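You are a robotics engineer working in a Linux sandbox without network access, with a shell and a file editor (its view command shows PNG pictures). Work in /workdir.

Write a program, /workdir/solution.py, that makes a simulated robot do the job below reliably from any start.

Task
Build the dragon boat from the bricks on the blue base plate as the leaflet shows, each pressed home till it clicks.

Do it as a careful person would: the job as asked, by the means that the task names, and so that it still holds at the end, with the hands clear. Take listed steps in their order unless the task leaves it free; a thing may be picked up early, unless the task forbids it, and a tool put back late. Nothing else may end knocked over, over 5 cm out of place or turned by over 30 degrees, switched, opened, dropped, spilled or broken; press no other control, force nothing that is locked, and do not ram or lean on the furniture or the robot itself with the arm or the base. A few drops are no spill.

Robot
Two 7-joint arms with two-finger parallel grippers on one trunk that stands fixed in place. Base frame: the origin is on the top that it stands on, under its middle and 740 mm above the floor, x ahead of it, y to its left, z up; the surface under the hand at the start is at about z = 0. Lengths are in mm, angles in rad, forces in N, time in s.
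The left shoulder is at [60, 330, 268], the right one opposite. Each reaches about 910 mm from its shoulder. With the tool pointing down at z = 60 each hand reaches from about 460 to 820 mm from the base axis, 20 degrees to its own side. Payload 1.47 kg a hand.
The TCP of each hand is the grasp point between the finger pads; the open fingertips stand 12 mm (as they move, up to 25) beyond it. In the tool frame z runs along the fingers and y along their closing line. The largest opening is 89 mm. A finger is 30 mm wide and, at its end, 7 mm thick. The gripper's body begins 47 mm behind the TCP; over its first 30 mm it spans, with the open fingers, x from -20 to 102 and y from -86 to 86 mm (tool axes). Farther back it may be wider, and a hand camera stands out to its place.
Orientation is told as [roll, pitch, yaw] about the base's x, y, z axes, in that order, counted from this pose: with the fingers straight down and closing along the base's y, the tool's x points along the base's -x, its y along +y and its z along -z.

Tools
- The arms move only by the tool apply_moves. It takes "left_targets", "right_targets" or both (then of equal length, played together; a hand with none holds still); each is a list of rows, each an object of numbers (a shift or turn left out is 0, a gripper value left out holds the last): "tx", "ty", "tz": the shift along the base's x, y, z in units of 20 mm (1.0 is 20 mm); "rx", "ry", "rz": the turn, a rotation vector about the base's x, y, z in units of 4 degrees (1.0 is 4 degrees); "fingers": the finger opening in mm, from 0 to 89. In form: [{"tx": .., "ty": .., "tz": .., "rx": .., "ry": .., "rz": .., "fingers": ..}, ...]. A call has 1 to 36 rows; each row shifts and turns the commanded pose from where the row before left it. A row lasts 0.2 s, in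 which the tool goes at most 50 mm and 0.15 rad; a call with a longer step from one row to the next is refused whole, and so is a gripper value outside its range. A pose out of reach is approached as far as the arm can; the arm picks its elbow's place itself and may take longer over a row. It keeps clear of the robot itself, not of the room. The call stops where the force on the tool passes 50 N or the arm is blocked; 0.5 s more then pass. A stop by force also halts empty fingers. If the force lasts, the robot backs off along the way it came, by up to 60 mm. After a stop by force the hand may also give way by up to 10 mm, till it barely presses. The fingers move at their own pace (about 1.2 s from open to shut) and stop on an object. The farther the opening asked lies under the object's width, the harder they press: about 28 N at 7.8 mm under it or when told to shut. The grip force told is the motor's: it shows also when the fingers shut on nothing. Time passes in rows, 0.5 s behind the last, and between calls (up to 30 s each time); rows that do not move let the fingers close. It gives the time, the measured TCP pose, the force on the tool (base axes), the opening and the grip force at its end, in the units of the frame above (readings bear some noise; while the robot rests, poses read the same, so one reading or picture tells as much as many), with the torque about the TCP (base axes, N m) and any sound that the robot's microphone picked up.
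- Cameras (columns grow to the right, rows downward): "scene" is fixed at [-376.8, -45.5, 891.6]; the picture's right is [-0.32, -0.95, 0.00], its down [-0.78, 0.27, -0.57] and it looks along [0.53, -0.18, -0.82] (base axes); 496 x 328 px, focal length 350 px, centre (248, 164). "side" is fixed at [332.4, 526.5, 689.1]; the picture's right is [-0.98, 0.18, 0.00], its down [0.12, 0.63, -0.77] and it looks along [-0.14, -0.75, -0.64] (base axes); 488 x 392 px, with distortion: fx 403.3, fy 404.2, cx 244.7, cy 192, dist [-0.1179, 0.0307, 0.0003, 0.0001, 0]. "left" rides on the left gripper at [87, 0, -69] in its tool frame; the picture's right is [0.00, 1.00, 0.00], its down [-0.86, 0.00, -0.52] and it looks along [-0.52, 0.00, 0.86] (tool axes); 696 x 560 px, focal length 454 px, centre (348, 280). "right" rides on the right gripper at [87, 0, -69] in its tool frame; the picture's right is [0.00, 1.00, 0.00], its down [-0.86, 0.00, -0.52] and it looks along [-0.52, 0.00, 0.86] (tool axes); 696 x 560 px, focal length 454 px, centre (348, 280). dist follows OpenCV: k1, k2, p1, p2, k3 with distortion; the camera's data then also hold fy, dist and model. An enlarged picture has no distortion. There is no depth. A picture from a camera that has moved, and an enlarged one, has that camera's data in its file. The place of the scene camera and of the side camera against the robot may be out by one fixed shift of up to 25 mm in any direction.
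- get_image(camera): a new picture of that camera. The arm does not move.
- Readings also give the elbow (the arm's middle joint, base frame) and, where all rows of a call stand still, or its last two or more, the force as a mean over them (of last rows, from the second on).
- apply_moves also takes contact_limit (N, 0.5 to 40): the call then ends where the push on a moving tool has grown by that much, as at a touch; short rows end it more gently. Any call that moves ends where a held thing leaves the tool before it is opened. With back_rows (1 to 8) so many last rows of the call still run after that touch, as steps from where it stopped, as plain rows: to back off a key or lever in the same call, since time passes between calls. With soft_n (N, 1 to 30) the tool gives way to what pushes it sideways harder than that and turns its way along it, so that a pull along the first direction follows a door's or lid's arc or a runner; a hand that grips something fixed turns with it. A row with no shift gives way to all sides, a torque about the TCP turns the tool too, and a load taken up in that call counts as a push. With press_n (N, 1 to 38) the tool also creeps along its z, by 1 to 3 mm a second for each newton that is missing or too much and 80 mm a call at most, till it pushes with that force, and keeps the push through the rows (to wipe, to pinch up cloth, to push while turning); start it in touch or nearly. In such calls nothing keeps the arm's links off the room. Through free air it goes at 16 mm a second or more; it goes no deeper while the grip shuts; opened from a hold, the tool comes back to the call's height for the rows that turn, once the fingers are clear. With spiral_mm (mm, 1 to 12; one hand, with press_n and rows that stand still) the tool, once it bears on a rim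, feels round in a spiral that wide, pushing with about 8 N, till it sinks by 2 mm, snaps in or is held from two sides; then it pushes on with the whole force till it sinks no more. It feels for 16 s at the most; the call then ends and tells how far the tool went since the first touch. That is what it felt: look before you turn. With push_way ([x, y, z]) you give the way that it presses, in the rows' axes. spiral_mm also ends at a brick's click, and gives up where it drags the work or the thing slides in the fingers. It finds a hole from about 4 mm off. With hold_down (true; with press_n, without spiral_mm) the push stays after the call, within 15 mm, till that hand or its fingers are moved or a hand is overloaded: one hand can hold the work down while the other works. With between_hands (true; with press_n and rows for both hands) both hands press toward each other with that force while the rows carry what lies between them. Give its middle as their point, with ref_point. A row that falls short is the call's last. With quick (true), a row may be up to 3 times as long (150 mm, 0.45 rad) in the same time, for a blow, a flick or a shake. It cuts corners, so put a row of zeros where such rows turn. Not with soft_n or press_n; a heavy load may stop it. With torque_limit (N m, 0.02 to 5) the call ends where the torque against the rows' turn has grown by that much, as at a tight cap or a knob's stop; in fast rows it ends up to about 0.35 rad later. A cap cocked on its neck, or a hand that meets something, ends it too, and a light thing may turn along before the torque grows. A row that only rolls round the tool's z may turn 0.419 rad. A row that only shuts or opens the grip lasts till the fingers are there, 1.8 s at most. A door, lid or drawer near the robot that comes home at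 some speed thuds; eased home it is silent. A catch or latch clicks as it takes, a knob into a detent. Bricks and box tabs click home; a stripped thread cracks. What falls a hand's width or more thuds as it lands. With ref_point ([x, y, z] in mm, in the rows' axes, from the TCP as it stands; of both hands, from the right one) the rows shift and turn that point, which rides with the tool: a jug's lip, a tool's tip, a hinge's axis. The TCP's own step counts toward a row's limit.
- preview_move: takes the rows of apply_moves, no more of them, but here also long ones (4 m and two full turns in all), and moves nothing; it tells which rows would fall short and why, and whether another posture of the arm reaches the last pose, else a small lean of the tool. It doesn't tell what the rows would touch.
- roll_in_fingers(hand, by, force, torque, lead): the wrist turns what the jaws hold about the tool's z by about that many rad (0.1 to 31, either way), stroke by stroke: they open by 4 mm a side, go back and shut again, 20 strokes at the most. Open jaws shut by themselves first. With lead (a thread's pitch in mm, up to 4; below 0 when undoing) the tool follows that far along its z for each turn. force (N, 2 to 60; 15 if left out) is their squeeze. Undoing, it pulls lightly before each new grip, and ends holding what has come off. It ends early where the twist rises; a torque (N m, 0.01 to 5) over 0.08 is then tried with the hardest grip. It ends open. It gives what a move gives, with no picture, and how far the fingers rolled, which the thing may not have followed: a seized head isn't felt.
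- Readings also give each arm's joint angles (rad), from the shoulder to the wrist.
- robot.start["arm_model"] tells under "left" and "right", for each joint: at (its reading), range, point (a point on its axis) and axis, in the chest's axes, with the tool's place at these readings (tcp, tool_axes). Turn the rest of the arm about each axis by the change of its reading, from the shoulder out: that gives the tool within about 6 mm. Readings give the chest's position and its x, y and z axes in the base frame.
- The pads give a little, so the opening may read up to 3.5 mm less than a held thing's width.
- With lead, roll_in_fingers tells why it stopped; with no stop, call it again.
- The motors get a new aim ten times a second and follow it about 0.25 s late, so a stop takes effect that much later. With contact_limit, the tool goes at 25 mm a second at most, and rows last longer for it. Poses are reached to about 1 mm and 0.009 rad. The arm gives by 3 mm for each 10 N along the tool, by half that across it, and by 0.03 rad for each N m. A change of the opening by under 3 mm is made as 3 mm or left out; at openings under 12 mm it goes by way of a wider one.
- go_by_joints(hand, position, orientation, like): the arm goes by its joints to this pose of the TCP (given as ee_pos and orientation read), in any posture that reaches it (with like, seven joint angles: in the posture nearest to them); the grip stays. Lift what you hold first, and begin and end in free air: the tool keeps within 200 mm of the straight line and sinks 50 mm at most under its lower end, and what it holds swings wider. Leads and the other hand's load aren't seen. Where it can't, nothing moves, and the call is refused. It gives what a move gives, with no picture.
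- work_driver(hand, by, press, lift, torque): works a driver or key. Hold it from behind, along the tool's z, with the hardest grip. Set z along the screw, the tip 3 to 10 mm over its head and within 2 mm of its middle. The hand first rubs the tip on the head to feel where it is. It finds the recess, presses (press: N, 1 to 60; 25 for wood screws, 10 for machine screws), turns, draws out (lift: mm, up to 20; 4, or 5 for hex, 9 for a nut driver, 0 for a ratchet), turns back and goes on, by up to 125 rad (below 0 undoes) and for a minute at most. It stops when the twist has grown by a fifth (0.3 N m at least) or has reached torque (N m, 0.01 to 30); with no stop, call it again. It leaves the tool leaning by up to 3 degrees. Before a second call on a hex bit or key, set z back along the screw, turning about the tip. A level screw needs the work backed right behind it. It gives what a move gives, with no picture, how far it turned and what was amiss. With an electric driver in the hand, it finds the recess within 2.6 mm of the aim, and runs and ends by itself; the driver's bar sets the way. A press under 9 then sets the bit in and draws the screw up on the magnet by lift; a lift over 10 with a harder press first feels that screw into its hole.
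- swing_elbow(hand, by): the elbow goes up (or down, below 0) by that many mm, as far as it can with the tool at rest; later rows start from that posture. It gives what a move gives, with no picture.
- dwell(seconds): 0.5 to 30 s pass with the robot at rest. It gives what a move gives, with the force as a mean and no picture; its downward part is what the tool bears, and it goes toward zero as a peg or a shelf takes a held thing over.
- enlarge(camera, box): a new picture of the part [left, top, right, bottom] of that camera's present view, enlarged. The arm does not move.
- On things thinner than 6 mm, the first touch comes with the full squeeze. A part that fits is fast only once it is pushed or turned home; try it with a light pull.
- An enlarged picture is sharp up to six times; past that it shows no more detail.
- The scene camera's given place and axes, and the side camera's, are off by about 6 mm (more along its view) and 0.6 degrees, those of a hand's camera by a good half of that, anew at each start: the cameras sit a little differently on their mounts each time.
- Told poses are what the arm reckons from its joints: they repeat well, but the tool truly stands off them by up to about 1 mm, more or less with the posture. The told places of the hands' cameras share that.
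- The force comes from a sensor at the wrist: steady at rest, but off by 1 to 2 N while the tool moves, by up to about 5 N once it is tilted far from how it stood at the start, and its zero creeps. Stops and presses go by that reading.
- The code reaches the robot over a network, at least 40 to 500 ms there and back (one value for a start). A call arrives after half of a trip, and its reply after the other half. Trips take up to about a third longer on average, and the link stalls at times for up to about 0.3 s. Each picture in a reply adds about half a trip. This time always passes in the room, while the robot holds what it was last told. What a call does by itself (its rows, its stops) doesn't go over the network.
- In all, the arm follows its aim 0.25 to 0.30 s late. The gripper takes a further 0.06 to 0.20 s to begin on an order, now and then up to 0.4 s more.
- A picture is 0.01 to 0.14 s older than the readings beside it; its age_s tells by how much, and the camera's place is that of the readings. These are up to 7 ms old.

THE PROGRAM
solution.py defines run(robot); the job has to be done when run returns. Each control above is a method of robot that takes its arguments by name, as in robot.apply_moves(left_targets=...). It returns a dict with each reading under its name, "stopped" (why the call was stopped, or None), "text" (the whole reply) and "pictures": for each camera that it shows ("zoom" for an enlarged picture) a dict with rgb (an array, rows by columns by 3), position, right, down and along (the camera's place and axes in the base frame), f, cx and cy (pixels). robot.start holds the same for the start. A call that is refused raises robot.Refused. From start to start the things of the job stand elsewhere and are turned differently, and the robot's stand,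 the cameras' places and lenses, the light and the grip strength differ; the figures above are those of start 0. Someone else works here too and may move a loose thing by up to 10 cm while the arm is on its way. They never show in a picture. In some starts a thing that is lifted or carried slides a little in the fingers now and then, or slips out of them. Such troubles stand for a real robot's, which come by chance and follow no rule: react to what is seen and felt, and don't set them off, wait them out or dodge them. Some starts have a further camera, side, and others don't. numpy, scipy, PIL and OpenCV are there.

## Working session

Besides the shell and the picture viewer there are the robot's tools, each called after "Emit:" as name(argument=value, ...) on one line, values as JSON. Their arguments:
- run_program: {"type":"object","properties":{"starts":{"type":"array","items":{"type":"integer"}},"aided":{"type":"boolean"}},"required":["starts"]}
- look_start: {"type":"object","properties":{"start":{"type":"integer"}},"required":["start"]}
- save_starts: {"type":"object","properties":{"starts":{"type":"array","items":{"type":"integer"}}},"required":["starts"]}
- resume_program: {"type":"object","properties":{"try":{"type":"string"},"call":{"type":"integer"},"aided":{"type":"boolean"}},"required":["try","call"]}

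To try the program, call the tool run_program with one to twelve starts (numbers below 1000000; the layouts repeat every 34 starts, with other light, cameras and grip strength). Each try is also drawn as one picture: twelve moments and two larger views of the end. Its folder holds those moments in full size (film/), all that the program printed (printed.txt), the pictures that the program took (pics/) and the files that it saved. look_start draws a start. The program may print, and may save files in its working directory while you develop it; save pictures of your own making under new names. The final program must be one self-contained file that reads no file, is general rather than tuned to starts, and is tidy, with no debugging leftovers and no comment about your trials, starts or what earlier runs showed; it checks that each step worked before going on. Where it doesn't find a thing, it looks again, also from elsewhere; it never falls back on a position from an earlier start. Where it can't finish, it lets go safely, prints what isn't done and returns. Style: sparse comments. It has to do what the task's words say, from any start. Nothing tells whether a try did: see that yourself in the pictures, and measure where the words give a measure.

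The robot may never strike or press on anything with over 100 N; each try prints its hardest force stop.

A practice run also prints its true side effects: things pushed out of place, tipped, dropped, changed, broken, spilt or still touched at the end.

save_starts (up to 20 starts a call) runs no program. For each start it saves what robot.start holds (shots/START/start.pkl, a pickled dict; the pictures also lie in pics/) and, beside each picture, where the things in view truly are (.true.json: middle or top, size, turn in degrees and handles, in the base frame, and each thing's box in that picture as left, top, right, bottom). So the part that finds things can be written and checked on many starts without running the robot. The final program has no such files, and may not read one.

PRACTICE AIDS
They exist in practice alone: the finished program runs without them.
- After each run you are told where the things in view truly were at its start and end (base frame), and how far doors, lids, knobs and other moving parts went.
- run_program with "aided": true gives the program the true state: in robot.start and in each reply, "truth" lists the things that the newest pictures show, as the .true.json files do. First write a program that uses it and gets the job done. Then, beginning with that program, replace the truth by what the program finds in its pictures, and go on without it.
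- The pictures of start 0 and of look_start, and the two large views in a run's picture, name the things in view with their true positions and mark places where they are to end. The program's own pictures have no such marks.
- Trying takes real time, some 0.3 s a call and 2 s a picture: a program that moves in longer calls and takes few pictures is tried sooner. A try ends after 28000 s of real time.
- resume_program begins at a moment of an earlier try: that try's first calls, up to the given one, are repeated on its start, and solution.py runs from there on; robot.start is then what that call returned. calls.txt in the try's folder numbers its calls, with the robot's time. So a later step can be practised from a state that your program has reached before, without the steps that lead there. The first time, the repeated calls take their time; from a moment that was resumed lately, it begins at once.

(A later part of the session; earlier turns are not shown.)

Emit:
run_program(starts=[184,185,187,188,189,190,191,192,193,194,196,197])

```text
start 184: the program ran to its end; ended at 1314 s after 874 calls; force stops 0; side effects: none; picture: runs/045_start184/film.png
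truly, at the start (base frame, mm): blue base plate middle [259.0, 80.0, 5.0], turned 2.0 degrees; red two-by-four brick middle [268.0, 463.0, 12.0], turned -91.0 degrees; red two-by-four brick middle [418.0, 433.0, 12.0], turned -150.0 degrees; red two-by-three brick middle [29.0, 94.0, 12.0], turned 166.0 degrees; red two-by-three brick middle [98.0, 200.0, 12.0], turned 124.0 degrees; yellow round brick middle [463.0, -213.0, 12.0], turned -108.0 degrees; brown one-by-six brick middle [156.0, -198.0, 12.0], turned -63.0 degrees; brown one-by-six brick middle [364.0, 539.0, 12.0], turned 0.0 degrees; green two-by-two sloped brick middle [202.0, -40.0, 12.0], turned 154.0 degrees; green two-by-two brick middle [285.0, -190.0, 12.0], turned 163.0 degrees; green two-by-three brick middle [243.0, -257.0, 12.0], turned 14.0 degrees; orange two-by-two sloped brick middle [401.0, 285.0, 12.0], turned 77.0 degrees; white round brick middle [288.0, 294.0, 12.0], turned 87.0 degrees; white round brick middle [245.0, 251.0, 12.0], turned 143.0 degrees; leaflet middle [546.0, 57.0, 133.0], turned -89.0 degrees
truly, at the end (base frame, mm): blue base plate middle [252.0, 81.0, 5.0], turned 0.0 degrees; red two-by-four brick middle [284.0, 81.0, 18.0], turned -180.0 degrees; red two-by-four brick middle [220.0, 81.0, 18.0], turned -180.0 degrees; red two-by-three brick middle [308.0, 81.0, 37.0], turned 0.0 degrees; red two-by-three brick middle [180.0, 81.0, 37.0], turned -180.0 degrees; yellow round brick middle [252.0, 81.0, 37.0], turned -180.0 degrees; brown one-by-six brick middle [276.0, 81.0, 37.0], turned 90.0 degrees; brown one-by-six brick middle [212.0, 81.0, 37.0], turned -90.0 degrees; green two-by-two sloped brick middle [172.0, 81.0, 56.0], turned 0.0 degrees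; green two-by-two brick middle [316.0, 81.0, 56.0], turned -90.0 degrees; green two-by-three brick middle [324.0, 81.0, 76.0], turned -180.0 degrees; orange two-by-two sloped brick middle [301.0, 81.0, 95.0], turned -180.0 degrees; white round brick middle [325.0, 89.0, 95.0], turned 115.0 degrees; white round brick middle [325.0, 73.0, 95.0], turned -153.0 degrees
After 11 bricks: the fingers did not get the brick.
The dragon boat is built: all bricks have clicked home.

start 185: the program ran to its end; ended at 1054 s after 851 calls; force stops 0; side effects: none; picture: runs/045_start185/film.png
truly, at the start (base frame, mm): blue base plate middle [161.0, 21.0, 5.0], turned -172.0 degrees; red two-by-four brick middle [-4.0, 202.0, 12.0], turned 4.0 degrees; red two-by-four brick middle [156.0, 270.0, 12.0], turned 123.0 degrees; red two-by-three brick middle [167.0, -499.0, 12.0], turned 117.0 degrees; red two-by-three brick middle [352.0, -156.0, 12.0], turned -83.0 degrees; yellow round brick middle [121.0, -205.0, 12.0], turned 133.0 degrees; brown one-by-six brick middle [201.0, -128.0, 12.0], turned 143.0 degrees; brown one-by-six brick middle [225.0, 159.0, 12.0], turned -89.0 degrees; green two-by-two sloped brick middle [291.0, -249.0, 12.0], turned -77.0 degrees; green two-by-two brick middle [172.0, -269.0, 12.0], turned 117.0 degrees; green two-by-three brick middle [19.0, -198.0, 12.0], turned 76.0 degrees; orange two-by-two sloped brick middle [279.0, -426.0, 12.0], turned 100.0 degrees; white round brick middle [244.0, 260.0, 12.0], turned -58.0 degrees; white round brick middle [274.0, 200.0, 12.0], turned -61.0 degrees; leaflet middle [519.0, -85.0, 133.0], turned -86.0 degrees
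truly, at the end (base frame, mm): blue base plate middle [180.0, 26.0, 5.0], turned -154.0 degrees; red two-by-four brick middle [209.0, 40.0, 18.0], turned -154.0 degrees; red two-by-four brick middle [151.0, 12.0, 18.0], turned -154.0 degrees; red two-by-three brick middle [130.0, 1.0, 37.0], turned -154.0 degrees; red two-by-three brick middle [245.0, 58.0, 37.0], turned 26.0 degrees; yellow round brick middle [180.0, 26.0, 37.0], turned 116.0 degrees; brown one-by-six brick middle [216.0, 44.0, 37.0], turned 116.0 degrees; brown one-by-six brick middle [158.0, 15.0, 37.0], turned -64.0 degrees; green two-by-two sloped brick middle [252.0, 61.0, 56.0], turned -154.0 degrees; green two-by-two brick middle [122.0, -2.0, 57.0], turned 116.0 degrees; green two-by-three brick middle [115.0, -6.0, 76.0], turned 26.0 degrees; orange two-by-two sloped brick middle [137.0, 5.0, 95.0], turned 26.0 degrees; white round brick middle [119.0, -13.0, 95.0], turned 31.0 degrees; white round brick middle [112.0, 1.0, 95.0], turned -128.0 degrees
After 12 bricks: the fingers did not get the brick.
The dragon boat is built: all bricks have clicked home.

start 187: the program ran to its end; ended at 998 s after 764 calls; force stops 0; side effects: none; picture: runs/045_start187/film.png
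truly, at the start (base frame, mm): blue base plate middle [428.0, -279.0, 5.0], turned 57.0 degrees; red two-by-four brick middle [15.0, -208.0, 12.0], turned -25.0 degrees; red two-by-four brick middle [319.0, -103.0, 12.0], turned -33.0 degrees; red two-by-three brick middle [515.0, -394.0, 12.0], turned -40.0 degrees; red two-by-three brick middle [310.0, -187.0, 12.0], turned 106.0 degrees; yellow round brick middle [618.0, -251.0, 12.0], turned 122.0 degrees; brown one-by-six brick middle [299.0, -405.0, 12.0], turned 37.0 degrees; brown one-by-six brick middle [209.0, -79.0, 12.0], turned 140.0 degrees; green two-by-two sloped brick middle [369.0, -531.0, 12.0], turned 56.0 degrees; green two-by-two brick middle [636.0, -337.0, 12.0], turned 42.0 degrees; green two-by-three brick middle [598.0, -443.0, 12.0], turned 1.0 degrees; orange two-by-two sloped brick middle [422.0, -427.0, 12.0], turned 134.0 degrees; white round brick middle [91.0, -39.0, 12.0], turned 138.0 degrees; white round brick middle [161.0, 77.0, 12.0], turned -129.0 degrees; leaflet middle [446.0, 67.0, 133.0], turned -51.0 degrees
truly, at the end (base frame, mm): blue base plate middle [408.0, -279.0, 5.0], turned 57.0 degrees; red two-by-four brick middle [425.0, -252.0, 18.0], turned 57.0 degrees; red two-by-four brick middle [390.0, -306.0, 18.0], turned -123.0 degrees; red two-by-three brick middle [368.0, -340.0, 37.0], turned 57.0 degrees; red two-by-three brick middle [438.0, -232.0, 37.0], turned -123.0 degrees; yellow round brick middle [408.0, -279.0, 37.0], turned -123.0 degrees; brown one-by-six brick middle [421.0, -259.0, 37.0], turned -33.0 degrees; brown one-by-six brick middle [386.0, -313.0, 37.0], turned 147.0 degrees; green two-by-two sloped brick middle [364.0, -346.0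, 56.0], turned 57.0 degrees; green two-by-two brick middle [442.0, -226.0, 57.0], turned 57.0 degrees; green two-by-three brick middle [447.0, -219.0, 76.0], turned 57.0 degrees; orange two-by-two sloped brick middle [434.0, -239.0, 95.0], turned -123.0 degrees; white round brick middle [440.0, -215.0, 95.0], turned 164.0 degrees; white round brick middle [454.0, -223.0, 95.0], turned -62.0 degrees
The dragon boat is built: all bricks have clicked home.

start 188: the program ran to its end; ended at 1881 s after 1285 calls; force stops 0; side effects: none; picture: runs/045_start188/film.png
truly, at the start (base frame, mm): blue base plate middle [356.0, -101.0, 5.0], turned 129.0 degrees; red two-by-four brick middle [255.0, -177.0, 12.0], turned 144.0 degrees; red two-by-four brick middle [288.0, 32.0, 12.0], turned -118.0 degrees; red two-by-three brick middle [461.0, -450.0, 12.0], turned -127.0 degrees; red two-by-three brick middle [300.0, -305.0, 12.0], turned -36.0 degrees; yellow round brick middle [481.0, -559.0, 12.0], turned 30.0 degrees; brown one-by-six brick middle [495.0, -331.0, 12.0], turned -80.0 degrees; brown one-by-six brick middle [3.0, -152.0, 12.0], turned -101.0 degrees; green two-by-two sloped brick middle [598.0, -308.0, 12.0], turned 146.0 degrees; green two-by-two brick middle [535.0, -509.0, 12.0], turned -53.0 degrees; green two-by-three brick middle [376.0, -267.0, 12.0], turned -180.0 degrees; orange two-by-two sloped brick middle [184.0, -215.0, 12.0], turned -109.0 degrees; white round brick middle [106.0, -65.0, 12.0], turned -3.0 degrees; white round brick middle [192.0, -75.0, 12.0], turned 166.0 degrees; leaflet middle [519.0, 24.0, 133.0], turned -45.0 degrees
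truly, at the end (base frame, mm): blue base plate middle [355.0, -78.0, 5.0], turned 103.0 degrees; red two-by-four brick middle [348.0, -47.0, 18.0], turned -77.0 degrees; red two-by-four brick middle [362.0, -109.0, 18.0], turned -77.0 degrees; red two-by-three brick middle [371.0, -148.0, 37.0], turned -77.0 degrees; red two-by-three brick middle [343.0, -23.0, 38.0], turned -77.0 degrees; yellow round brick middle [355.0, -78.0, 37.0], turned -77.0 degrees; brown one-by-six brick middle [364.0, -117.0, 37.0], turned -167.0 degrees; brown one-by-six brick middle [350.0, -55.0, 37.0], turned 13.0 degrees; green two-by-two sloped brick middle [373.0, -156.0, 57.0], turned 103.0 degrees; green two-by-two brick middle [341.0, -15.0, 57.0], turned -167.0 degrees; green two-by-three brick middle [339.0, -6.0, 76.0], turned -77.0 degrees; orange two-by-two sloped brick middle [344.0, -29.0, 96.0], turned -77.0 degrees; white round brick middle [331.0, -8.0, 95.0], turned 123.0 degrees; white round brick middle [346.0, -4.0, 95.0], turned 135.0 degrees
After 0 bricks: the fingers did not get the brick.
After 12 bricks: the brick slipped out of the fingers.
After 12 bricks: the brick is not as it was seen before.
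After 12 bricks: the brick is not as it was seen before.
After 12 bricks: the brick is not as it was seen before.
After 12 bricks: the brick can't be gripped where it lay.
After 12 bricks: the brick is not as it was seen before.
After 12 bricks: the brick can't be gripped where it lay.
After 12 bricks: the brick slipped out of the fingers.
After 12 bricks: the brick slipped out of the fingers.
After 12 bricks: the brick slipped out of the fingers.
After 12 bricks: the white round brick is not in its place.
After 12 bricks: the brick can't be gripped where it lay.
After 12 bricks: the white round brick is not in its place.
After 12 bricks: the brick can't be gripped where it lay.
After 12 bricks: the brick is not as it was seen before.
After 12 bricks: the brick is not as it was seen before.
After 12 bricks: the brick is not as it was seen before.
After 12 bricks: the brick is not as it was seen before.
After 12 bricks: the brick is not as it was seen before.
Not finished. Not set in: white round. Set in but not clicked home: 0.

start 189: the program ran to its end; ended at 1484 s after 1042 calls; force stops 0; side effects: none; picture: runs/045_start189/film.png
truly, at the start (base frame, mm): blue base plate middle [443.0, 137.0, 5.0], turned -111.0 degrees; red two-by-four brick middle [719.0, 511.0, 12.0], turned 126.0 degrees; red two-by-four brick middle [731.0, 375.0, 12.0], turned -155.0 degrees; red two-by-three brick middle [281.0, 11.0, 12.0], turned 119.0 degrees; red two-by-three brick middle [266.0, 360.0, 12.0], turned -165.0 degrees; yellow round brick middle [98.0, -135.0, 12.0], turned -150.0 degrees; brown one-by-six brick middle [236.0, 97.0, 12.0], turned 140.0 degrees; brown one-by-six brick middle [514.0, 330.0, 12.0], turned 98.0 degrees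; green two-by-two sloped brick middle [168.0, 294.0, 12.0], turned 24.0 degrees; green two-by-two brick middle [191.0, 69.0, 12.0], turned 43.0 degrees; green two-by-three brick middle [189.0, -43.0, 12.0], turned -18.0 degrees; orange two-by-two sloped brick middle [47.0, 131.0, 12.0], turned 158.0 degrees; white round brick middle [430.0, 367.0, 12.0], turned 162.0 degrees; white round brick middle [641.0, 312.0, 12.0], turned 48.0 degrees; leaflet middle [596.0, -4.0, 133.0], turned -135.0 degrees
truly, at the end (base frame, mm): blue base plate middle [450.0, 275.0, 5.0], turned -140.0 degrees; red two-by-four brick middle [426.0, 254.0, 18.0], turned 40.0 degrees; red two-by-four brick middle [475.0, 295.0, 18.0], turned -140.0 degrees; red two-by-three brick middle [505.0, 321.0, 37.0], turned 40.0 degrees; red two-by-three brick middle [408.0, 239.0, 38.0], turned -140.0 degrees; yellow round brick middle [451.0, 275.0, 37.0], turned 40.0 degrees; brown one-by-six brick middle [432.0, 259.0, 37.0], turned -50.0 degrees; brown one-by-six brick middle [481.0, 301.0, 37.0], turned -50.0 degrees; green two-by-two sloped brick middle [512.0, 327.0, 56.0], turned -140.0 degrees; green two-by-two brick middle [401.0, 234.0, 57.0], turned 40.0 degrees; green two-by-three brick middle [394.0, 230.0, 76.0], turned 40.0 degrees; orange two-by-two sloped brick middle [412.0, 246.0, 96.0], turned 40.0 degrees; white round brick middle [399.0, 224.0, 96.0], turned 105.0 degrees; white round brick middle [389.0, 236.0, 95.0], turned -4.0 degrees
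After 12 bricks: the white round brick is not in its place.
After 12 bricks: the brick can't be gripped where it lay.
After 12 bricks: the brick can't be gripped where it lay.
After 12 bricks: the brick can't be gripped where it lay.
After 12 bricks: the brick can't be gripped where it lay.
After 12 bricks: the brick can't be gripped where it lay.
After 12 bricks: the white round brick is not in its place.
After 12 bricks: the brick can't be gripped where it lay.
After 12 bricks: the brick can't be gripped where it lay.
Not finished. Not set in: white round. Set in but not clicked home: 0.

start 190: the program ran to its end; ended at 2070 s after 1130 calls; force stops 0; side effects: none; picture: runs/045_start190/film.png
truly, at the start (base frame, mm): blue base plate middle [286.0, -172.0, 5.0], turned 46.0 degrees; red two-by-four brick middle [169.0, 58.0, 12.0], turned -51.0 degrees; red two-by-four brick middle [-29.0, -116.0, 12.0], turned 168.0 degrees; red two-by-three brick middle [626.0, -533.0, 12.0], turned -110.0 degrees; red two-by-three brick middle [105.0, -131.0, 12.0], turned 137.0 degrees; yellow round brick middle [425.0, -452.0, 12.0], turned 9.0 degrees; brown one-by-six brick middle [447.0, -301.0, 12.0], turned 90.0 degrees; brown one-by-six brick middle [103.0, 169.0, 12.0], turned -110.0 degrees; green two-by-two sloped brick middle [300.0, -429.0, 12.0], turned 40.0 degrees; green two-by-two brick middle [549.0, -345.0, 12.0], turned -70.0 degrees; green two-by-three brick middle [489.0, -574.0, 12.0], turned -95.0 degrees; orange two-by-two sloped brick middle [438.0, -156.0, 12.0], turned -8.0 degrees; white round brick middle [212.0, -300.0, 12.0], turned -112.0 degrees; white round brick middle [221.0, -87.0, 12.0], turned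 -91.0 degrees; leaflet middle [571.0, -29.0, 133.0], turned -45.0 degrees
truly, at the end (base frame, mm): blue base plate middle [193.0, -225.0, 5.0], turned 68.0 degrees; red two-by-four brick middle [181.0, -254.0, 18.0], turned 68.0 degrees; red two-by-four brick middle [205.0, -195.0, 18.0], turned 68.0 degrees; red two-by-three brick middle [166.0, -292.0, 37.0], turned -112.0 degrees; red two-by-three brick middle [213.0, -173.0, 38.0], turned 68.0 degrees; yellow round brick middle [193.0, -225.0, 37.0], turned -22.0 degrees; brown one-by-six brick middle [178.0, -262.0, 37.0], turned -22.0 degrees; brown one-by-six brick middle [202.0, -202.0, 37.0], turned 158.0 degrees; green two-by-two sloped brick middle [163.0, -299.0, 57.0], turned 68.0 degrees; green two-by-two brick middle [131.0, -127.0, 16.0], turned -68.0 degrees; green two-by-three brick middle [114.0, -115.0, 16.0], turned -101.0 degrees; orange two-by-two sloped brick middle [90.0, -135.0, 16.0], turned -101.0 degrees; white round brick middle [94.0, -112.0, 8.0], turned 81.0 degrees; white round brick middle [95.0, -112.0, 24.0], turned 83.0 degrees
After 12 bricks: the brick slipped out of the fingers.
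After 12 bricks: the brick is not as it was seen before.
After 12 bricks: the white round brick is not in its place.
After 12 bricks: the brick can't be gripped where it lay.
After 12 bricks: the brick can't be gripped where it lay.
After 12 bricks: the brick can't be gripped where it lay.
After 12 bricks: the brick is not as it was seen before.
After 12 bricks: the brick can't be gripped where it lay.
After 12 bricks: the brick can't be gripped where it lay.
After 12 bricks: the brick can't be gripped where it lay.
After 12 bricks: the brick is not as it was seen before.
After 12 bricks: the brick is not as it was seen before.
After 12 bricks: the brick can't be gripped where it lay.
After 12 bricks: the brick can't be gripped where it lay.
After 12 bricks: the brick can't be gripped where it lay.
After 12 bricks: the brick is not as it was seen before.
After 12 bricks: the brick is not as it was seen before.
After 12 bricks: the brick is not as it was seen before.
After 12 bricks: the fingers met something on the way down.
Not finished. Not set in: white round. Set in but not clicked home: 2.

start 191: the program ran to its end; ended at 1209 s after 869 calls; force stops 0; side effects: none; picture: runs/045_start191/film.png
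truly, at the start (base frame, mm): blue base plate middle [275.0, -68.0, 5.0], turned -41.0 degrees; red two-by-four brick middle [93.0, -211.0, 12.0], turned -156.0 degrees; red two-by-four brick middle [111.0, 198.0, 12.0], turned -169.0 degrees; red two-by-three brick middle [434.0, -384.0, 12.0], turned -38.0 degrees; red two-by-three brick middle [180.0, 62.0, 12.0], turned -83.0 degrees; yellow round brick middle [492.0, -286.0, 12.0], turned -48.0 degrees; brown one-by-six brick middle [203.0, -230.0, 12.0], turned -85.0 degrees; brown one-by-six brick middle [-97.0, -55.0, 12.0], turned 5.0 degrees; green two-by-two sloped brick middle [348.0, -294.0, 12.0], turned 160.0 degrees; green two-by-two brick middle [476.0, -205.0, 12.0], turned -165.0 degrees; green two-by-three brick middle [180.0, -357.0, 12.0], turned 21.0 degrees; orange two-by-two sloped brick middle [251.0, -294.0, 12.0], turned 87.0 degrees; white round brick middle [187.0, -136.0, 12.0], turned -33.0 degrees; white round brick middle [128.0, -63.0, 12.0], turned -166.0 degrees; leaflet middle [493.0, 43.0, 133.0], turned -46.0 degrees
truly, at the end (base frame, mm): blue base plate middle [266.0, -63.0, 5.0], turned -42.0 degrees; red two-by-four brick middle [290.0, -84.0, 18.0], turned 138.0 degrees; red two-by-four brick middle [242.0, -42.0, 18.0], turned -42.0 degrees; red two-by-three brick middle [320.0, -111.0, 37.0], turned 138.0 degrees; red two-by-three brick middle [224.0, -26.0, 37.0], turned -42.0 degrees; yellow round brick middle [266.0, -63.0, 37.0], turned 138.0 degrees; brown one-by-six brick middle [296.0, -90.0, 37.0], turned -132.0 degrees; brown one-by-six brick middle [248.0, -47.0, 37.0], turned -132.0 degrees; green two-by-two sloped brick middle [326.0, -116.0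, 56.0], turned 138.0 degrees; green two-by-two brick middle [218.0, -21.0, 57.0], turned -42.0 degrees; green two-by-three brick middle [212.0, -15.0, 76.0], turned -42.0 degrees; orange two-by-two sloped brick middle [230.0, -31.0, 95.0], turned -42.0 degrees; white round brick middle [217.0, -9.0, 95.0], turned 45.0 degrees; white round brick middle [207.0, -21.0, 95.0], turned -1.0 degrees
After 0 bricks: the brick is not as it was seen before.
After 2 bricks: the brick slipped out of the fingers.
After 6 bricks: the robot refused a move: it found no way there; nothing moved.
After 6 bricks: there is no free way for the arm.
After 6 bricks: there is no free way for the arm.
After 6 bricks: the brick is not as it was seen before.
The dragon boat is built: all bricks have clicked home.

start 192: the program ran to its end; ended at 1165 s after 988 calls; force stops 0; side effects: none; picture: runs/045_start192/film.png
truly, at the start (base frame, mm): blue base plate middle [447.0, 196.0, 5.0], turned -51.0 degrees; red two-by-four brick middle [597.0, 328.0, 12.0], turned -14.0 degrees; red two-by-four brick middle [240.0, 300.0, 12.0], turned 89.0 degrees; red two-by-three brick middle [315.0, 128.0, 12.0], turned 176.0 degrees; red two-by-three brick middle [572.0, 537.0, 12.0], turned 26.0 degrees; yellow round brick middle [106.0, 20.0, 12.0], turned -125.0 degrees; brown one-by-six brick middle [33.0, 130.0, 12.0], turned -67.0 degrees; brown one-by-six brick middle [461.0, 570.0, 12.0], turned 140.0 degrees; green two-by-two sloped brick middle [211.0, 171.0, 12.0], turned -108.0 degrees; green two-by-two brick middle [304.0, -25.0, 12.0], turned -1.0 degrees; green two-by-three brick middle [152.0, -31.0, 12.0], turned -171.0 degrees; orange two-by-two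 sloped brick middle [282.0, 68.0, 12.0], turned -90.0 degrees; white round brick middle [576.0, 469.0, 12.0], turned 110.0 degrees; white round brick middle [653.0, 354.0, 12.0], turned 97.0 degrees; leaflet middle [601.0, 23.0, 133.0], turned -134.0 degrees
truly, at the end (base frame, mm): blue base plate middle [432.0, 195.0, 5.0], turned -50.0 degrees; red two-by-four brick middle [412.0, 220.0, 18.0], turned -50.0 degrees; red two-by-four brick middle [453.0, 171.0, 18.0], turned -50.0 degrees; red two-by-three brick middle [468.0, 152.0, 37.0], turned -50.0 degrees; red two-by-three brick middle [386.0, 251.0, 37.0], turned -50.0 degrees; yellow round brick middle [432.0, 195.0, 37.0], turned -140.0 degrees; brown one-by-six brick middle [447.0, 177.0, 37.0], turned 40.0 degrees; brown one-by-six brick middle [407.0, 226.0, 37.0], turned -140.0 degrees; green two-by-two sloped brick middle [381.0, 257.0, 57.0], turned -50.0 degrees; green two-by-two brick middle [473.0, 146.0, 57.0], turned 40.0 degrees; green two-by-three brick middle [478.0, 140.0, 76.0], turned -50.0 degrees; orange two-by-two sloped brick middle [463.0, 158.0, 95.0], turned 130.0 degrees; white round brick middle [484.0, 145.0, 95.0], turned -92.0 degrees; white round brick middle [472.0, 134.0, 95.0], turned 127.0 degrees
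After 6 bricks: a brick underneath came loose.
After 8 bricks: a brick underneath came loose.
The dragon boat is built: all bricks have clicked home.

start 193: the program ran to its end; ended at 1159 s after 806 calls; force stops 0; side effects: none; picture: runs/045_start193/film.png
truly, at the start (base frame, mm): blue base plate middle [334.0, -75.0, 5.0], turned 32.0 degrees; red two-by-four brick middle [226.0, 261.0, 12.0], turned 140.0 degrees; red two-by-four brick middle [218.0, 390.0, 12.0], turned 174.0 degrees; red two-by-three brick middle [99.0, -14.0, 12.0], turned -104.0 degrees; red two-by-three brick middle [446.0, 224.0, 12.0], turned 153.0 degrees; yellow round brick middle [332.0, -207.0, 12.0], turned -142.0 degrees; brown one-by-six brick middle [249.0, -248.0, 12.0], turned 78.0 degrees; brown one-by-six brick middle [28.0, 152.0, 12.0], turned 94.0 degrees; green two-by-two sloped brick middle [317.0, -292.0, 12.0], turned -149.0 degrees; green two-by-two brick middle [420.0, -264.0, 12.0], turned -76.0 degrees; green two-by-three brick middle [181.0, -286.0, 12.0], turned -110.0 degrees; orange two-by-two sloped brick middle [139.0, -78.0, 12.0], turned -40.0 degrees; white round brick middle [220.0, 131.0, 12.0], turned -100.0 degrees; white round brick middle [319.0, 315.0, 12.0], turned -38.0 degrees; leaflet middle [580.0, -51.0, 133.0], turned -90.0 degrees
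truly, at the end (base frame, mm): blue base plate middle [326.0, -69.0, 5.0], turned 32.0 degrees; red two-by-four brick middle [299.0, -86.0, 18.0], turned 32.0 degrees; red two-by-four brick middle [353.0, -51.0, 18.0], turned -148.0 degrees; red two-by-three brick middle [373.0, -38.0, 37.0], turned -148.0 degrees; red two-by-three brick middle [265.0, -107.0, 37.0], turned 32.0 degrees; yellow round brick middle [326.0, -68.0, 37.0], turned 122.0 degrees; brown one-by-six brick middle [292.0, -90.0, 37.0], turned 122.0 degrees; brown one-by-six brick middle [346.0, -56.0, 37.0], turned 122.0 degrees; green two-by-two sloped brick middle [258.0, -111.0, 57.0], turned 32.0 degrees; green two-by-two brick middle [380.0, -34.0, 57.0], turned 122.0 degrees; green two-by-three brick middle [387.0, -30.0, 76.0], turned 32.0 degrees; orange two-by-two sloped brick middle [366.0, -42.0, 95.0], turned -148.0 degrees; white round brick middle [391.0, -36.0, 95.0], turned 153.0 degrees; white round brick middle [383.0, -23.0, 95.0], turned 96.0 degrees
After 11 bricks: the brick slipped out of the fingers.
The dragon boat is built: all bricks have clicked home.

start 194: the program ran to its end; ended at 1488 s after 1047 calls; force stops 0; side effects: none; picture: runs/045_start194/film.png
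truly, at the start (base frame, mm): blue base plate middle [285.0, 30.0, 5.0], turned 68.0 degrees; red two-by-four brick middle [214.0, 530.0, 12.0], turned -113.0 degrees; red two-by-four brick middle [291.0, 354.0, 12.0], turned 135.0 degrees; red two-by-three brick middle [116.0, -192.0, 12.0], turned -104.0 degrees; red two-by-three brick middle [303.0, 224.0, 12.0], turned -12.0 degrees; yellow round brick middle [261.0, -223.0, 12.0], turned -177.0 degrees; brown one-by-six brick middle [340.0, -290.0, 12.0], turned -23.0 degrees; brown one-by-six brick middle [328.0, 453.0, 12.0], turned -5.0 degrees; green two-by-two sloped brick middle [249.0, -142.0, 12.0], turned 7.0 degrees; green two-by-two brick middle [262.0, -363.0, 12.0], turned 145.0 degrees; green two-by-three brick middle [133.0, -80.0, 12.0], turned -32.0 degrees; orange two-by-two sloped brick middle [409.0, 130.0, 12.0], turned -35.0 degrees; white round brick middle [249.0, 254.0, 12.0], turned -160.0 degrees; white round brick middle [129.0, 116.0, 12.0], turned -103.0 degrees; leaflet middle [561.0, 66.0, 133.0], turned -86.0 degrees
truly, at the end (base frame, mm): blue base plate middle [276.0, 21.0, 5.0], turned 64.0 degrees; red two-by-four brick middle [290.0, 50.0, 18.0], turned 64.0 degrees; red two-by-four brick middle [262.0, -7.0, 18.0], turned -116.0 degrees; red two-by-three brick middle [251.0, -29.0, 37.0], turned -116.0 degrees; red two-by-three brick middle [307.0, 86.0, 37.0], turned -116.0 degrees; yellow round brick middle [276.0, 21.0, 37.0], turned 154.0 degrees; brown one-by-six brick middle [293.0, 57.0, 37.0], turned -26.0 degrees; brown one-by-six brick middle [265.0, 0.0, 37.0], turned 154.0 degrees; green two-by-two sloped brick middle [311.0, 93.0, 56.0], turned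 -116.0 degrees; green two-by-two brick middle [248.0, -36.0, 57.0], turned -26.0 degrees; green two-by-three brick middle [244.0, -43.0, 76.0], turned 64.0 degrees; orange two-by-two sloped brick middle [255.0, -22.0, 95.0], turned 64.0 degrees; white round brick middle [252.0, -47.0, 95.0], turned -154.0 degrees; white round brick middle [237.0, -40.0, 95.0], turned -155.0 degrees
After 4 bricks: the yellow round brick is not in its place.
After 4 bricks: the yellow round brick is not in its place.
After 4 bricks: the fallen brick would not come off the model.
After 5 bricks: the brick slipped out of the fingers.
After 6 bricks: the brick slipped out of the fingers.
The dragon boat is built: all bricks have clicked home.

start 196: the program ran to its end; ended at 918 s after 695 calls; force stops 0; side effects: none; picture: runs/045_start196/film.png
truly, at the start (base frame, mm): blue base plate middle [351.0, 35.0, 5.0], turned 60.0 degrees; red two-by-four brick middle [182.0, 374.0, 12.0], turned -10.0 degrees; red two-by-four brick middle [461.0, 348.0, 12.0], turned -44.0 degrees; red two-by-three brick middle [177.0, -30.0, 12.0], turned 70.0 degrees; red two-by-three brick middle [169.0, 142.0, 12.0], turned -119.0 degrees; yellow round brick middle [51.0, -81.0, 12.0], turned 3.0 degrees; brown one-by-six brick middle [204.0, -203.0, 12.0], turned -85.0 degrees; brown one-by-six brick middle [298.0, 245.0, 12.0], turned 166.0 degrees; green two-by-two sloped brick middle [257.0, -141.0, 12.0], turned 61.0 degrees; green two-by-two brick middle [345.0, -144.0, 12.0], turned -36.0 degrees; green two-by-three brick middle [288.0, -351.0, 12.0], turned 122.0 degrees; orange two-by-two sloped brick middle [322.0, -247.0, 12.0], turned -132.0 degrees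; white round brick middle [255.0, 373.0, 12.0], turned -7.0 degrees; white round brick middle [438.0, 173.0, 12.0], turned 45.0 degrees; leaflet middle [583.0, -22.0, 133.0], turned -90.0 degrees
truly, at the end (base frame, mm): blue base plate middle [339.0, 33.0, 5.0], turned 61.0 degrees; red two-by-four brick middle [324.0, 5.0, 18.0], turned 61.0 degrees; red two-by-four brick middle [355.0, 61.0, 18.0], turned -119.0 degrees; red two-by-three brick middle [374.0, 96.0, 37.0], turned -119.0 degrees; red two-by-three brick middle [312.0, -16.0, 37.0], turned 61.0 degrees; yellow round brick middle [339.0, 33.0, 37.0], turned -119.0 degrees; brown one-by-six brick middle [328.0, 12.0, 37.0], turned 151.0 degrees; brown one-by-six brick middle [359.0, 68.0, 37.0], turned 151.0 degrees; green two-by-two sloped brick middle [378.0, 104.0, 56.0], turned -119.0 degrees; green two-by-two brick middle [309.0, -23.0, 57.0], turned -29.0 degrees; green two-by-three brick middle [305.0, -30.0, 76.0], turned 61.0 degrees; orange two-by-two sloped brick middle [316.0, -9.0, 95.0], turned 61.0 degrees; white round brick middle [312.0, -34.0, 95.0], turned -38.0 degrees; white round brick middle [298.0, -26.0, 95.0], turned 48.0 degrees
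The dragon boat is built: all bricks have clicked home.

start 197: the program ran to its end; ended at 1143 s after 850 calls; force stops 0; side effects: none; picture: runs/045_start197/film.png
truly, at the start (base frame, mm): blue base plate middle [299.0, 148.0, 5.0], turned -90.0 degrees; red two-by-four brick middle [356.0, 480.0, 12.0], turned -79.0 degrees; red two-by-four brick middle [284.0, 481.0, 12.0], turned -8.0 degrees; red two-by-three brick middle [418.0, 5.0, 12.0], turned 39.0 degrees; red two-by-three brick middle [271.0, 341.0, 12.0], turned -134.0 degrees; yellow round brick middle [239.0, -119.0, 12.0], turned 148.0 degrees; brown one-by-six brick middle [179.0, 48.0, 12.0], turned 166.0 degrees; brown one-by-six brick middle [170.0, 215.0, 12.0], turned -10.0 degrees; green two-by-two sloped brick middle [60.0, -116.0, 12.0], turned -111.0 degrees; green two-by-two brick middle [348.0, -177.0, 12.0], turned 86.0 degrees; green two-by-three brick middle [219.0, -292.0, 12.0], turned -169.0 degrees; orange two-by-two sloped brick middle [446.0, -139.0, 12.0], turned 165.0 degrees; white round brick middle [182.0, 294.0, 12.0], turned -25.0 degrees; white round brick middle [70.0, 512.0, 12.0], turned -59.0 degrees; leaflet middle [563.0, 191.0, 133.0], turned -89.0 degrees
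truly, at the end (base frame, mm): blue base plate middle [293.0, 147.0, 5.0], turned -90.0 degrees; red two-by-four brick middle [293.0, 115.0, 18.0], turned -90.0 degrees; red two-by-four brick middle [293.0, 179.0, 18.0], turned 90.0 degrees; red two-by-three brick middle [293.0, 219.0, 37.0], turned 90.0 degrees; red two-by-three brick middle [293.0, 91.0, 37.0], turned 90.0 degrees; yellow round brick middle [293.0, 147.0, 37.0], turned 90.0 degrees; brown one-by-six brick middle [293.0, 187.0, 37.0], turned 0.0 degrees; brown one-by-six brick middle [293.0, 123.0, 37.0], turned 0.0 degrees; green two-by-two sloped brick middle [293.0, 227.0, 56.0], turned -90.0 degrees; green two-by-two brick middle [293.0, 83.0, 57.0], turned 0.0 degrees; green two-by-three brick middle [292.0, 75.0, 76.0], turned -90.0 degrees; orange two-by-two sloped brick middle [293.0, 99.0, 95.0], turned 90.0 degrees; white round brick middle [300.0, 75.0, 95.0], turned 169.0 degrees; white round brick middle [284.0, 75.0, 95.0], turned 149.0 degrees
After 0 bricks: the brick slipped out of the fingers.
The dragon boat is built: all bricks have clicked home.
```

```bash
cd /workdir && n=$(grep -n "STEP white" runs/045_start189/log.txt | sed -n 2p | cut -d: -f1); tail -n +$n runs/045_start189/log.txt | grep -v -e "   go " -e kept -e "dump" | tr -s ' ' | cut -c1-190 | head -90
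```

```text
STEP white round left 2.43 [ 7.78 7.78 44.03 68.88 -166.3 -0. ]
 fits white round t0 z10 17 a0.96; white round t0 z10 14 a0.94; white round t180 z12 6 a0.60;
brick [ 3.52 -2.63 0.11 0. 0. 0. ] 0.96
 ! left apply_moves t=784 [] stopped in row 6 (left hand): the force on the tool changed by as much as was asked; the commanded pose now li [439.3 359. 44.6] 11.50
stud touch [-0.01 -0.26 -0.46 0. 0.17 -0.14] [0.2 0.2 0.3]
grip 9.50 27.9
LOAD [ 0.57 -0.04 0.01 -0.02 -0.03 -0. ] 0.58 9.50
load [ 0. -0.02 -0. -0.03 -0.11 -0. ] 0.75 9.50
model [1.02 0.56 0.76 0.34 0.16 0.01] 0.86 -440.08
load [ 0.05 -0.02 -0. -0. -0.01 -0. ] 0.79 9.50
 error [ 1.47 0.7 27.77 -0.09 -0.04 0.2 ] 0.74
align 2 [ 0.12 -0.11 0. ] [0.1 0.1 0.1]
load [ 0.01 -0.01 -0. 0. -0. 0. ] 0.68 9.50
 error [ 0.89 1.72 7.28 0.04 0.08 -0.26] 0.72
align 3 [-0.28 0.21 -0. ] [ 0.1 -0.1 -0.1]
LOAD [ 0.05 0.02 -0. 0. 0. 0. ] 0.58 9.50
 error [-0.02 0.01 6.13 -1.21 -0.26 -0.08] 0.73
touch 3.80 [ 0.04 0.38 -3.78]
load [-0.02 0. -0. 0. 0. 0. ] 0.65 9.50
 error [ 0.15 0.14 2.32 -1.29 -0.18 -0.11] 0.72
STARTED at 0
straighten [-0.3 -1.27 0. ] [ 0.1 -0.03 0. ]
 ! left apply_moves t=812 ['heard: click'] [428.7 60.2 128. ] 9.50
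push 4(0,0.4) 4(1,0.1) 5(1,0.1) 6(1,0.1) 3(1,0.2) 1(0,0.6) | 0 2.05 [0.09 0.51 0.59]
OVER red two-by-three
model [-1.15 -1.23 -0.33 -0.21 -0.12 0.03] 0.88 -1276.45
push 0(0,0.1) 0(0,0.3) 1(0,0.4) 4(1,0.6) 6(1,0.5) 7(2,0.5) 7(1,0.4) 9(1,0.4) 10(2,0.4) 10(1,0.4) 12(1,0.4) 13(1,0.4) 15(2,0.4) 8(3,0.7) 6(2,1.6) 6(1,1.4) 3(1,0.9) 2(1,0.6) 0(0,0.6) | 0 2.98 
OVER brown one-by-six
model [-0.05 -0.24 -0.06 -0.04 0.29 0.17] 0.85 -1438.28
push 0(0,0.2) 0(0,0.0) 2(0,0.4) 6(1,0.3) 7(1,0.3) 9(2,0.3) 11(3,0.3) 11(2,0.3) 12(2,0.3) 14(2,0.3) 7(2,0.2) 5(2,0.9) 3(1,1.3) 3(0,1.2) 1(0,0.2) | 0 3.04 [ 0.19 -0.45 -0.95]
OVER brown one-by-six
model [ 2.53 0.82 1.08 0.11 -0.27 -0.22] 0.83 -166.18
push -0(0,0.2) 0(0,0.6) 1(1,0.7) 7(1,0.4) 9(3,0.5) 10(3,0.5) 12(2,0.5) 14(3,0.5) 5(2,1.1) 3(1,1.6) 1(1,0.8) | 0 2.56 [-0.09 -0.37 0.36]
OVER orange slope
model [-2.1 -2.49 -0.68 -0.16 0.26 0.25] 0.92 -1611.05
 ! right apply_moves t=941 ['heard: pop'] [419.2 89. 130.8] 0.00
push 0(0,0.3) 0(0,0.1) 2(0,0.4) 5(1,0.4) 8(1,0.4) 11(3,0.4) 12(2,0.3) 14(3,0.4) 16(3,0.5) 18(3,0.5) 19(2,0.5) 20(3,0.5) 20(1,0.4) 22(2,0.4) 24(3,0.4) 12(3,1.4) 8(3,2.0) 5(1,2.0) 3(1,1.7) 3(1
SEAT orange slope 1
model [ 0.04 -0.11 0.06 -0.03 0.36 -0.1 ] 0.83 -1629.05
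standing orange slope 0.89/183 0.82/202 0.12/201
 ! right apply_moves t=962 ['heard: click'] [420.5 90.6 130.6] 0.00
 ! right apply_moves t=966 ['heard: pop'] [419.5 89.4 130.9] 0.00
push -0(0,0.1) -0(0,0.2) 2(1,0.3) 5(1,0.3) 6(1,0.1) 8(1,0.1) 9(1,0.3) 11(1,0.6) 12(1,0.7) 14(2,0.7) 7(2,0.6) 4(1,0.9) 4(1,1.3) 1(1,1.3) | 1 2.68 [-0.51 -0.73 0.41]
SEAT orange slope 1
model [ 0.96 -0.23 0.12 -0.06 0.34 -0.02] 0.82 -1638.16
standing orange slope 0.87/183 0.86/201 0.11/201
 ! right apply_moves t=981 ['heard: click'] [419.6 89.8 130.8] 0.00
 ! right apply_moves t=995 ['heard: pop'] [418.6 87.2 130.6] 0.00
push 0(0,0.2) 0(1,0.1) 2(1,0.3) 5(1,0.6) 8(1,0.8) 10(0,1.2) 12(0,1.1) 15(1,1.1) 19(1,1.0) 19(1,0.9) 20(2,0.9) 22(1,0.8) 23(2,0.8) 25(1,0.8) 25(3,0.7) 27(2,0.6) 29(1,0.6) 17(4,2.3) 11(2,2.5) 
SEAT red two-by-three 1
model [ 1.64 0.78 -0.41 0.17 -0.27 0.01] 0.89 -1228.55
standing red two-by-three 0.98/129 0.90/171 0.53/146
push -0(0,0.5) -0(0,1.1) 2(0,0.6) 5(1,0.6) 6(2,0.6) 6(2,0.5) 8(1,0.5) 9(1,0.5) 12(1,0.4) 12(0,0.4) 14(1,0.4) 15(2,0.4) 15(0,0.3) 17(1,0.3) 10(3,0.4) 7(2,1.4) 5(1,1.4) 4(1,1.1) 2(0,1.0) 1(1,0
SEAT brown one-by-six 1
model [-0.19 -0.53 -0.22 -0.02 0.23 0.03] 0.81 -1456.99
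standing brown one-by-six 0.94/383 0.94/392 0.58/353
push -0(0,0.2) -0(0,0.6) 1(1,0.6) 4(1,0.9) 6(1,0.9) 6(2,0.8) 7(1,0.8) 9(1,0.7) 10(2,0.7) 12(2,0.6) 12(2,0.5) 14(1,0.5) 15(2,0.4) 16(1,0.4) 11(4,0.7) 6(3,1.8) 5(1,1.9) 5(1,1.0) 2(1,0.9) 0(0,0
SEAT brown one-by-six 1
model [ 3.29 0.73 0.84 0.2 -0.29 -0.12] 0.88 -175.12
standing brown one-by-six 0.95/418 0.94/434 0.22/439
push 0(0,0.2) 0(0,0.2) 3(1,0.5) 6(2,1.0) 7(1,1.0) 8(1,0.9) 11(1,0.8) 13(0,0.8) 16(1,0.8) 16(1,0.7) 8(2,1.7) 5(2,1.8) 3(1,1.9) 0(0,0.6) | 1 3.05 [ 0.16 0.09 -0.32]
SEAT green slope 1
model [-0.14 -1.52 0.46 0.01 -0.46 0.08] 0.77 -1687.19
standing green slope 0.88/160 0.26/191 0.22/191
pinch left 60.19 [ -4. 3.83 7.09 0. 171.42 -54.91]
 squeeze -0.69 0.6 [ 0.19 -0.24 -0.12] 1
 squeeze -0.69 6.2 [ 0.09 -0.14 0.48] 1
 squeeze -0.99 13.9 [ 0.29 0.06 -0.02] 1
 squeeze -0.99 26.8 [0.49 0.26 0.28] 1
 squeeze -0.99 27.4 [0.39 0.16 0.08] 1
 squeeze -0.99 26.4 [ 0.29 0.16 -0.02] 1
SEAT white round 1
model [-1.96 -3.06 -0.93 0.03 0.17 0.62] 0.79 -1687.39
standing white round 0.37/97 0.31/110 0.32/111
TROUBLE the white round brick is not in its place
plate [ 431.03 141.44 -0.46 -0.09 0.43 -110.77] [0.8, 0.42] (np.float64(0.4154816792040767), np.float64(0.06634312060179567), np.float64(0.0)) True
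model [ 0.35 -0.06 -0.46 -0.29 0.33 -0.13] 0.49 -708.80
 fits white round t1 z96 13 a0.88; white round t2 z96 12 a0.83; white round t0 z96 10 a0.75;
found white round [397.82 74.13 86.81 1.28 0.85 -98.92] 0.88
model [ 0.35 -0.06 -0.46 -0.3 0.33 -0.13] 0.50 -708.81
RAKE white round right 8.99 [-26.67 39.91 0. ] [399.45 49.34 121.89 47.5 173.62 0. ]
 fits white round t1 z93 16 a0.88; white round t1 z93 14 a0.89; white round t1 z93 13 a0.86;
brick [-0.48 3.41 -3.43 0.58 -0.49 4.69] 0.88
TROUBLE the brick can't be gripped where it lay
plate [ 426.8 161.06 0.45 0.04 -0.1 -114.88] [0.81, 0.41] (np.float64(0.3447923616148632), np.float64(0.036856892327359704), np.float64(0.0)) True
model [ 0.07 0.28 0.1 0.11 -0.01 -0.06] 0.51 -627.90
 fits white round t3 z95 14 a0.90; white round t3 z95 14 a0.88; white round t3 z105 9 a0.68;
found white round [ 386.62 100.39 85.02 1.97 -2.76 -114.63] 0.90
model [ 0. 0.01 -0.01 0.12 -0.01 -0. ] 0.53 -627.11
RAKE white round right 6.37 [-26.67 39.91 0. ] [387.36 73.94 119.8 177.08 -32.28 0. ]
```

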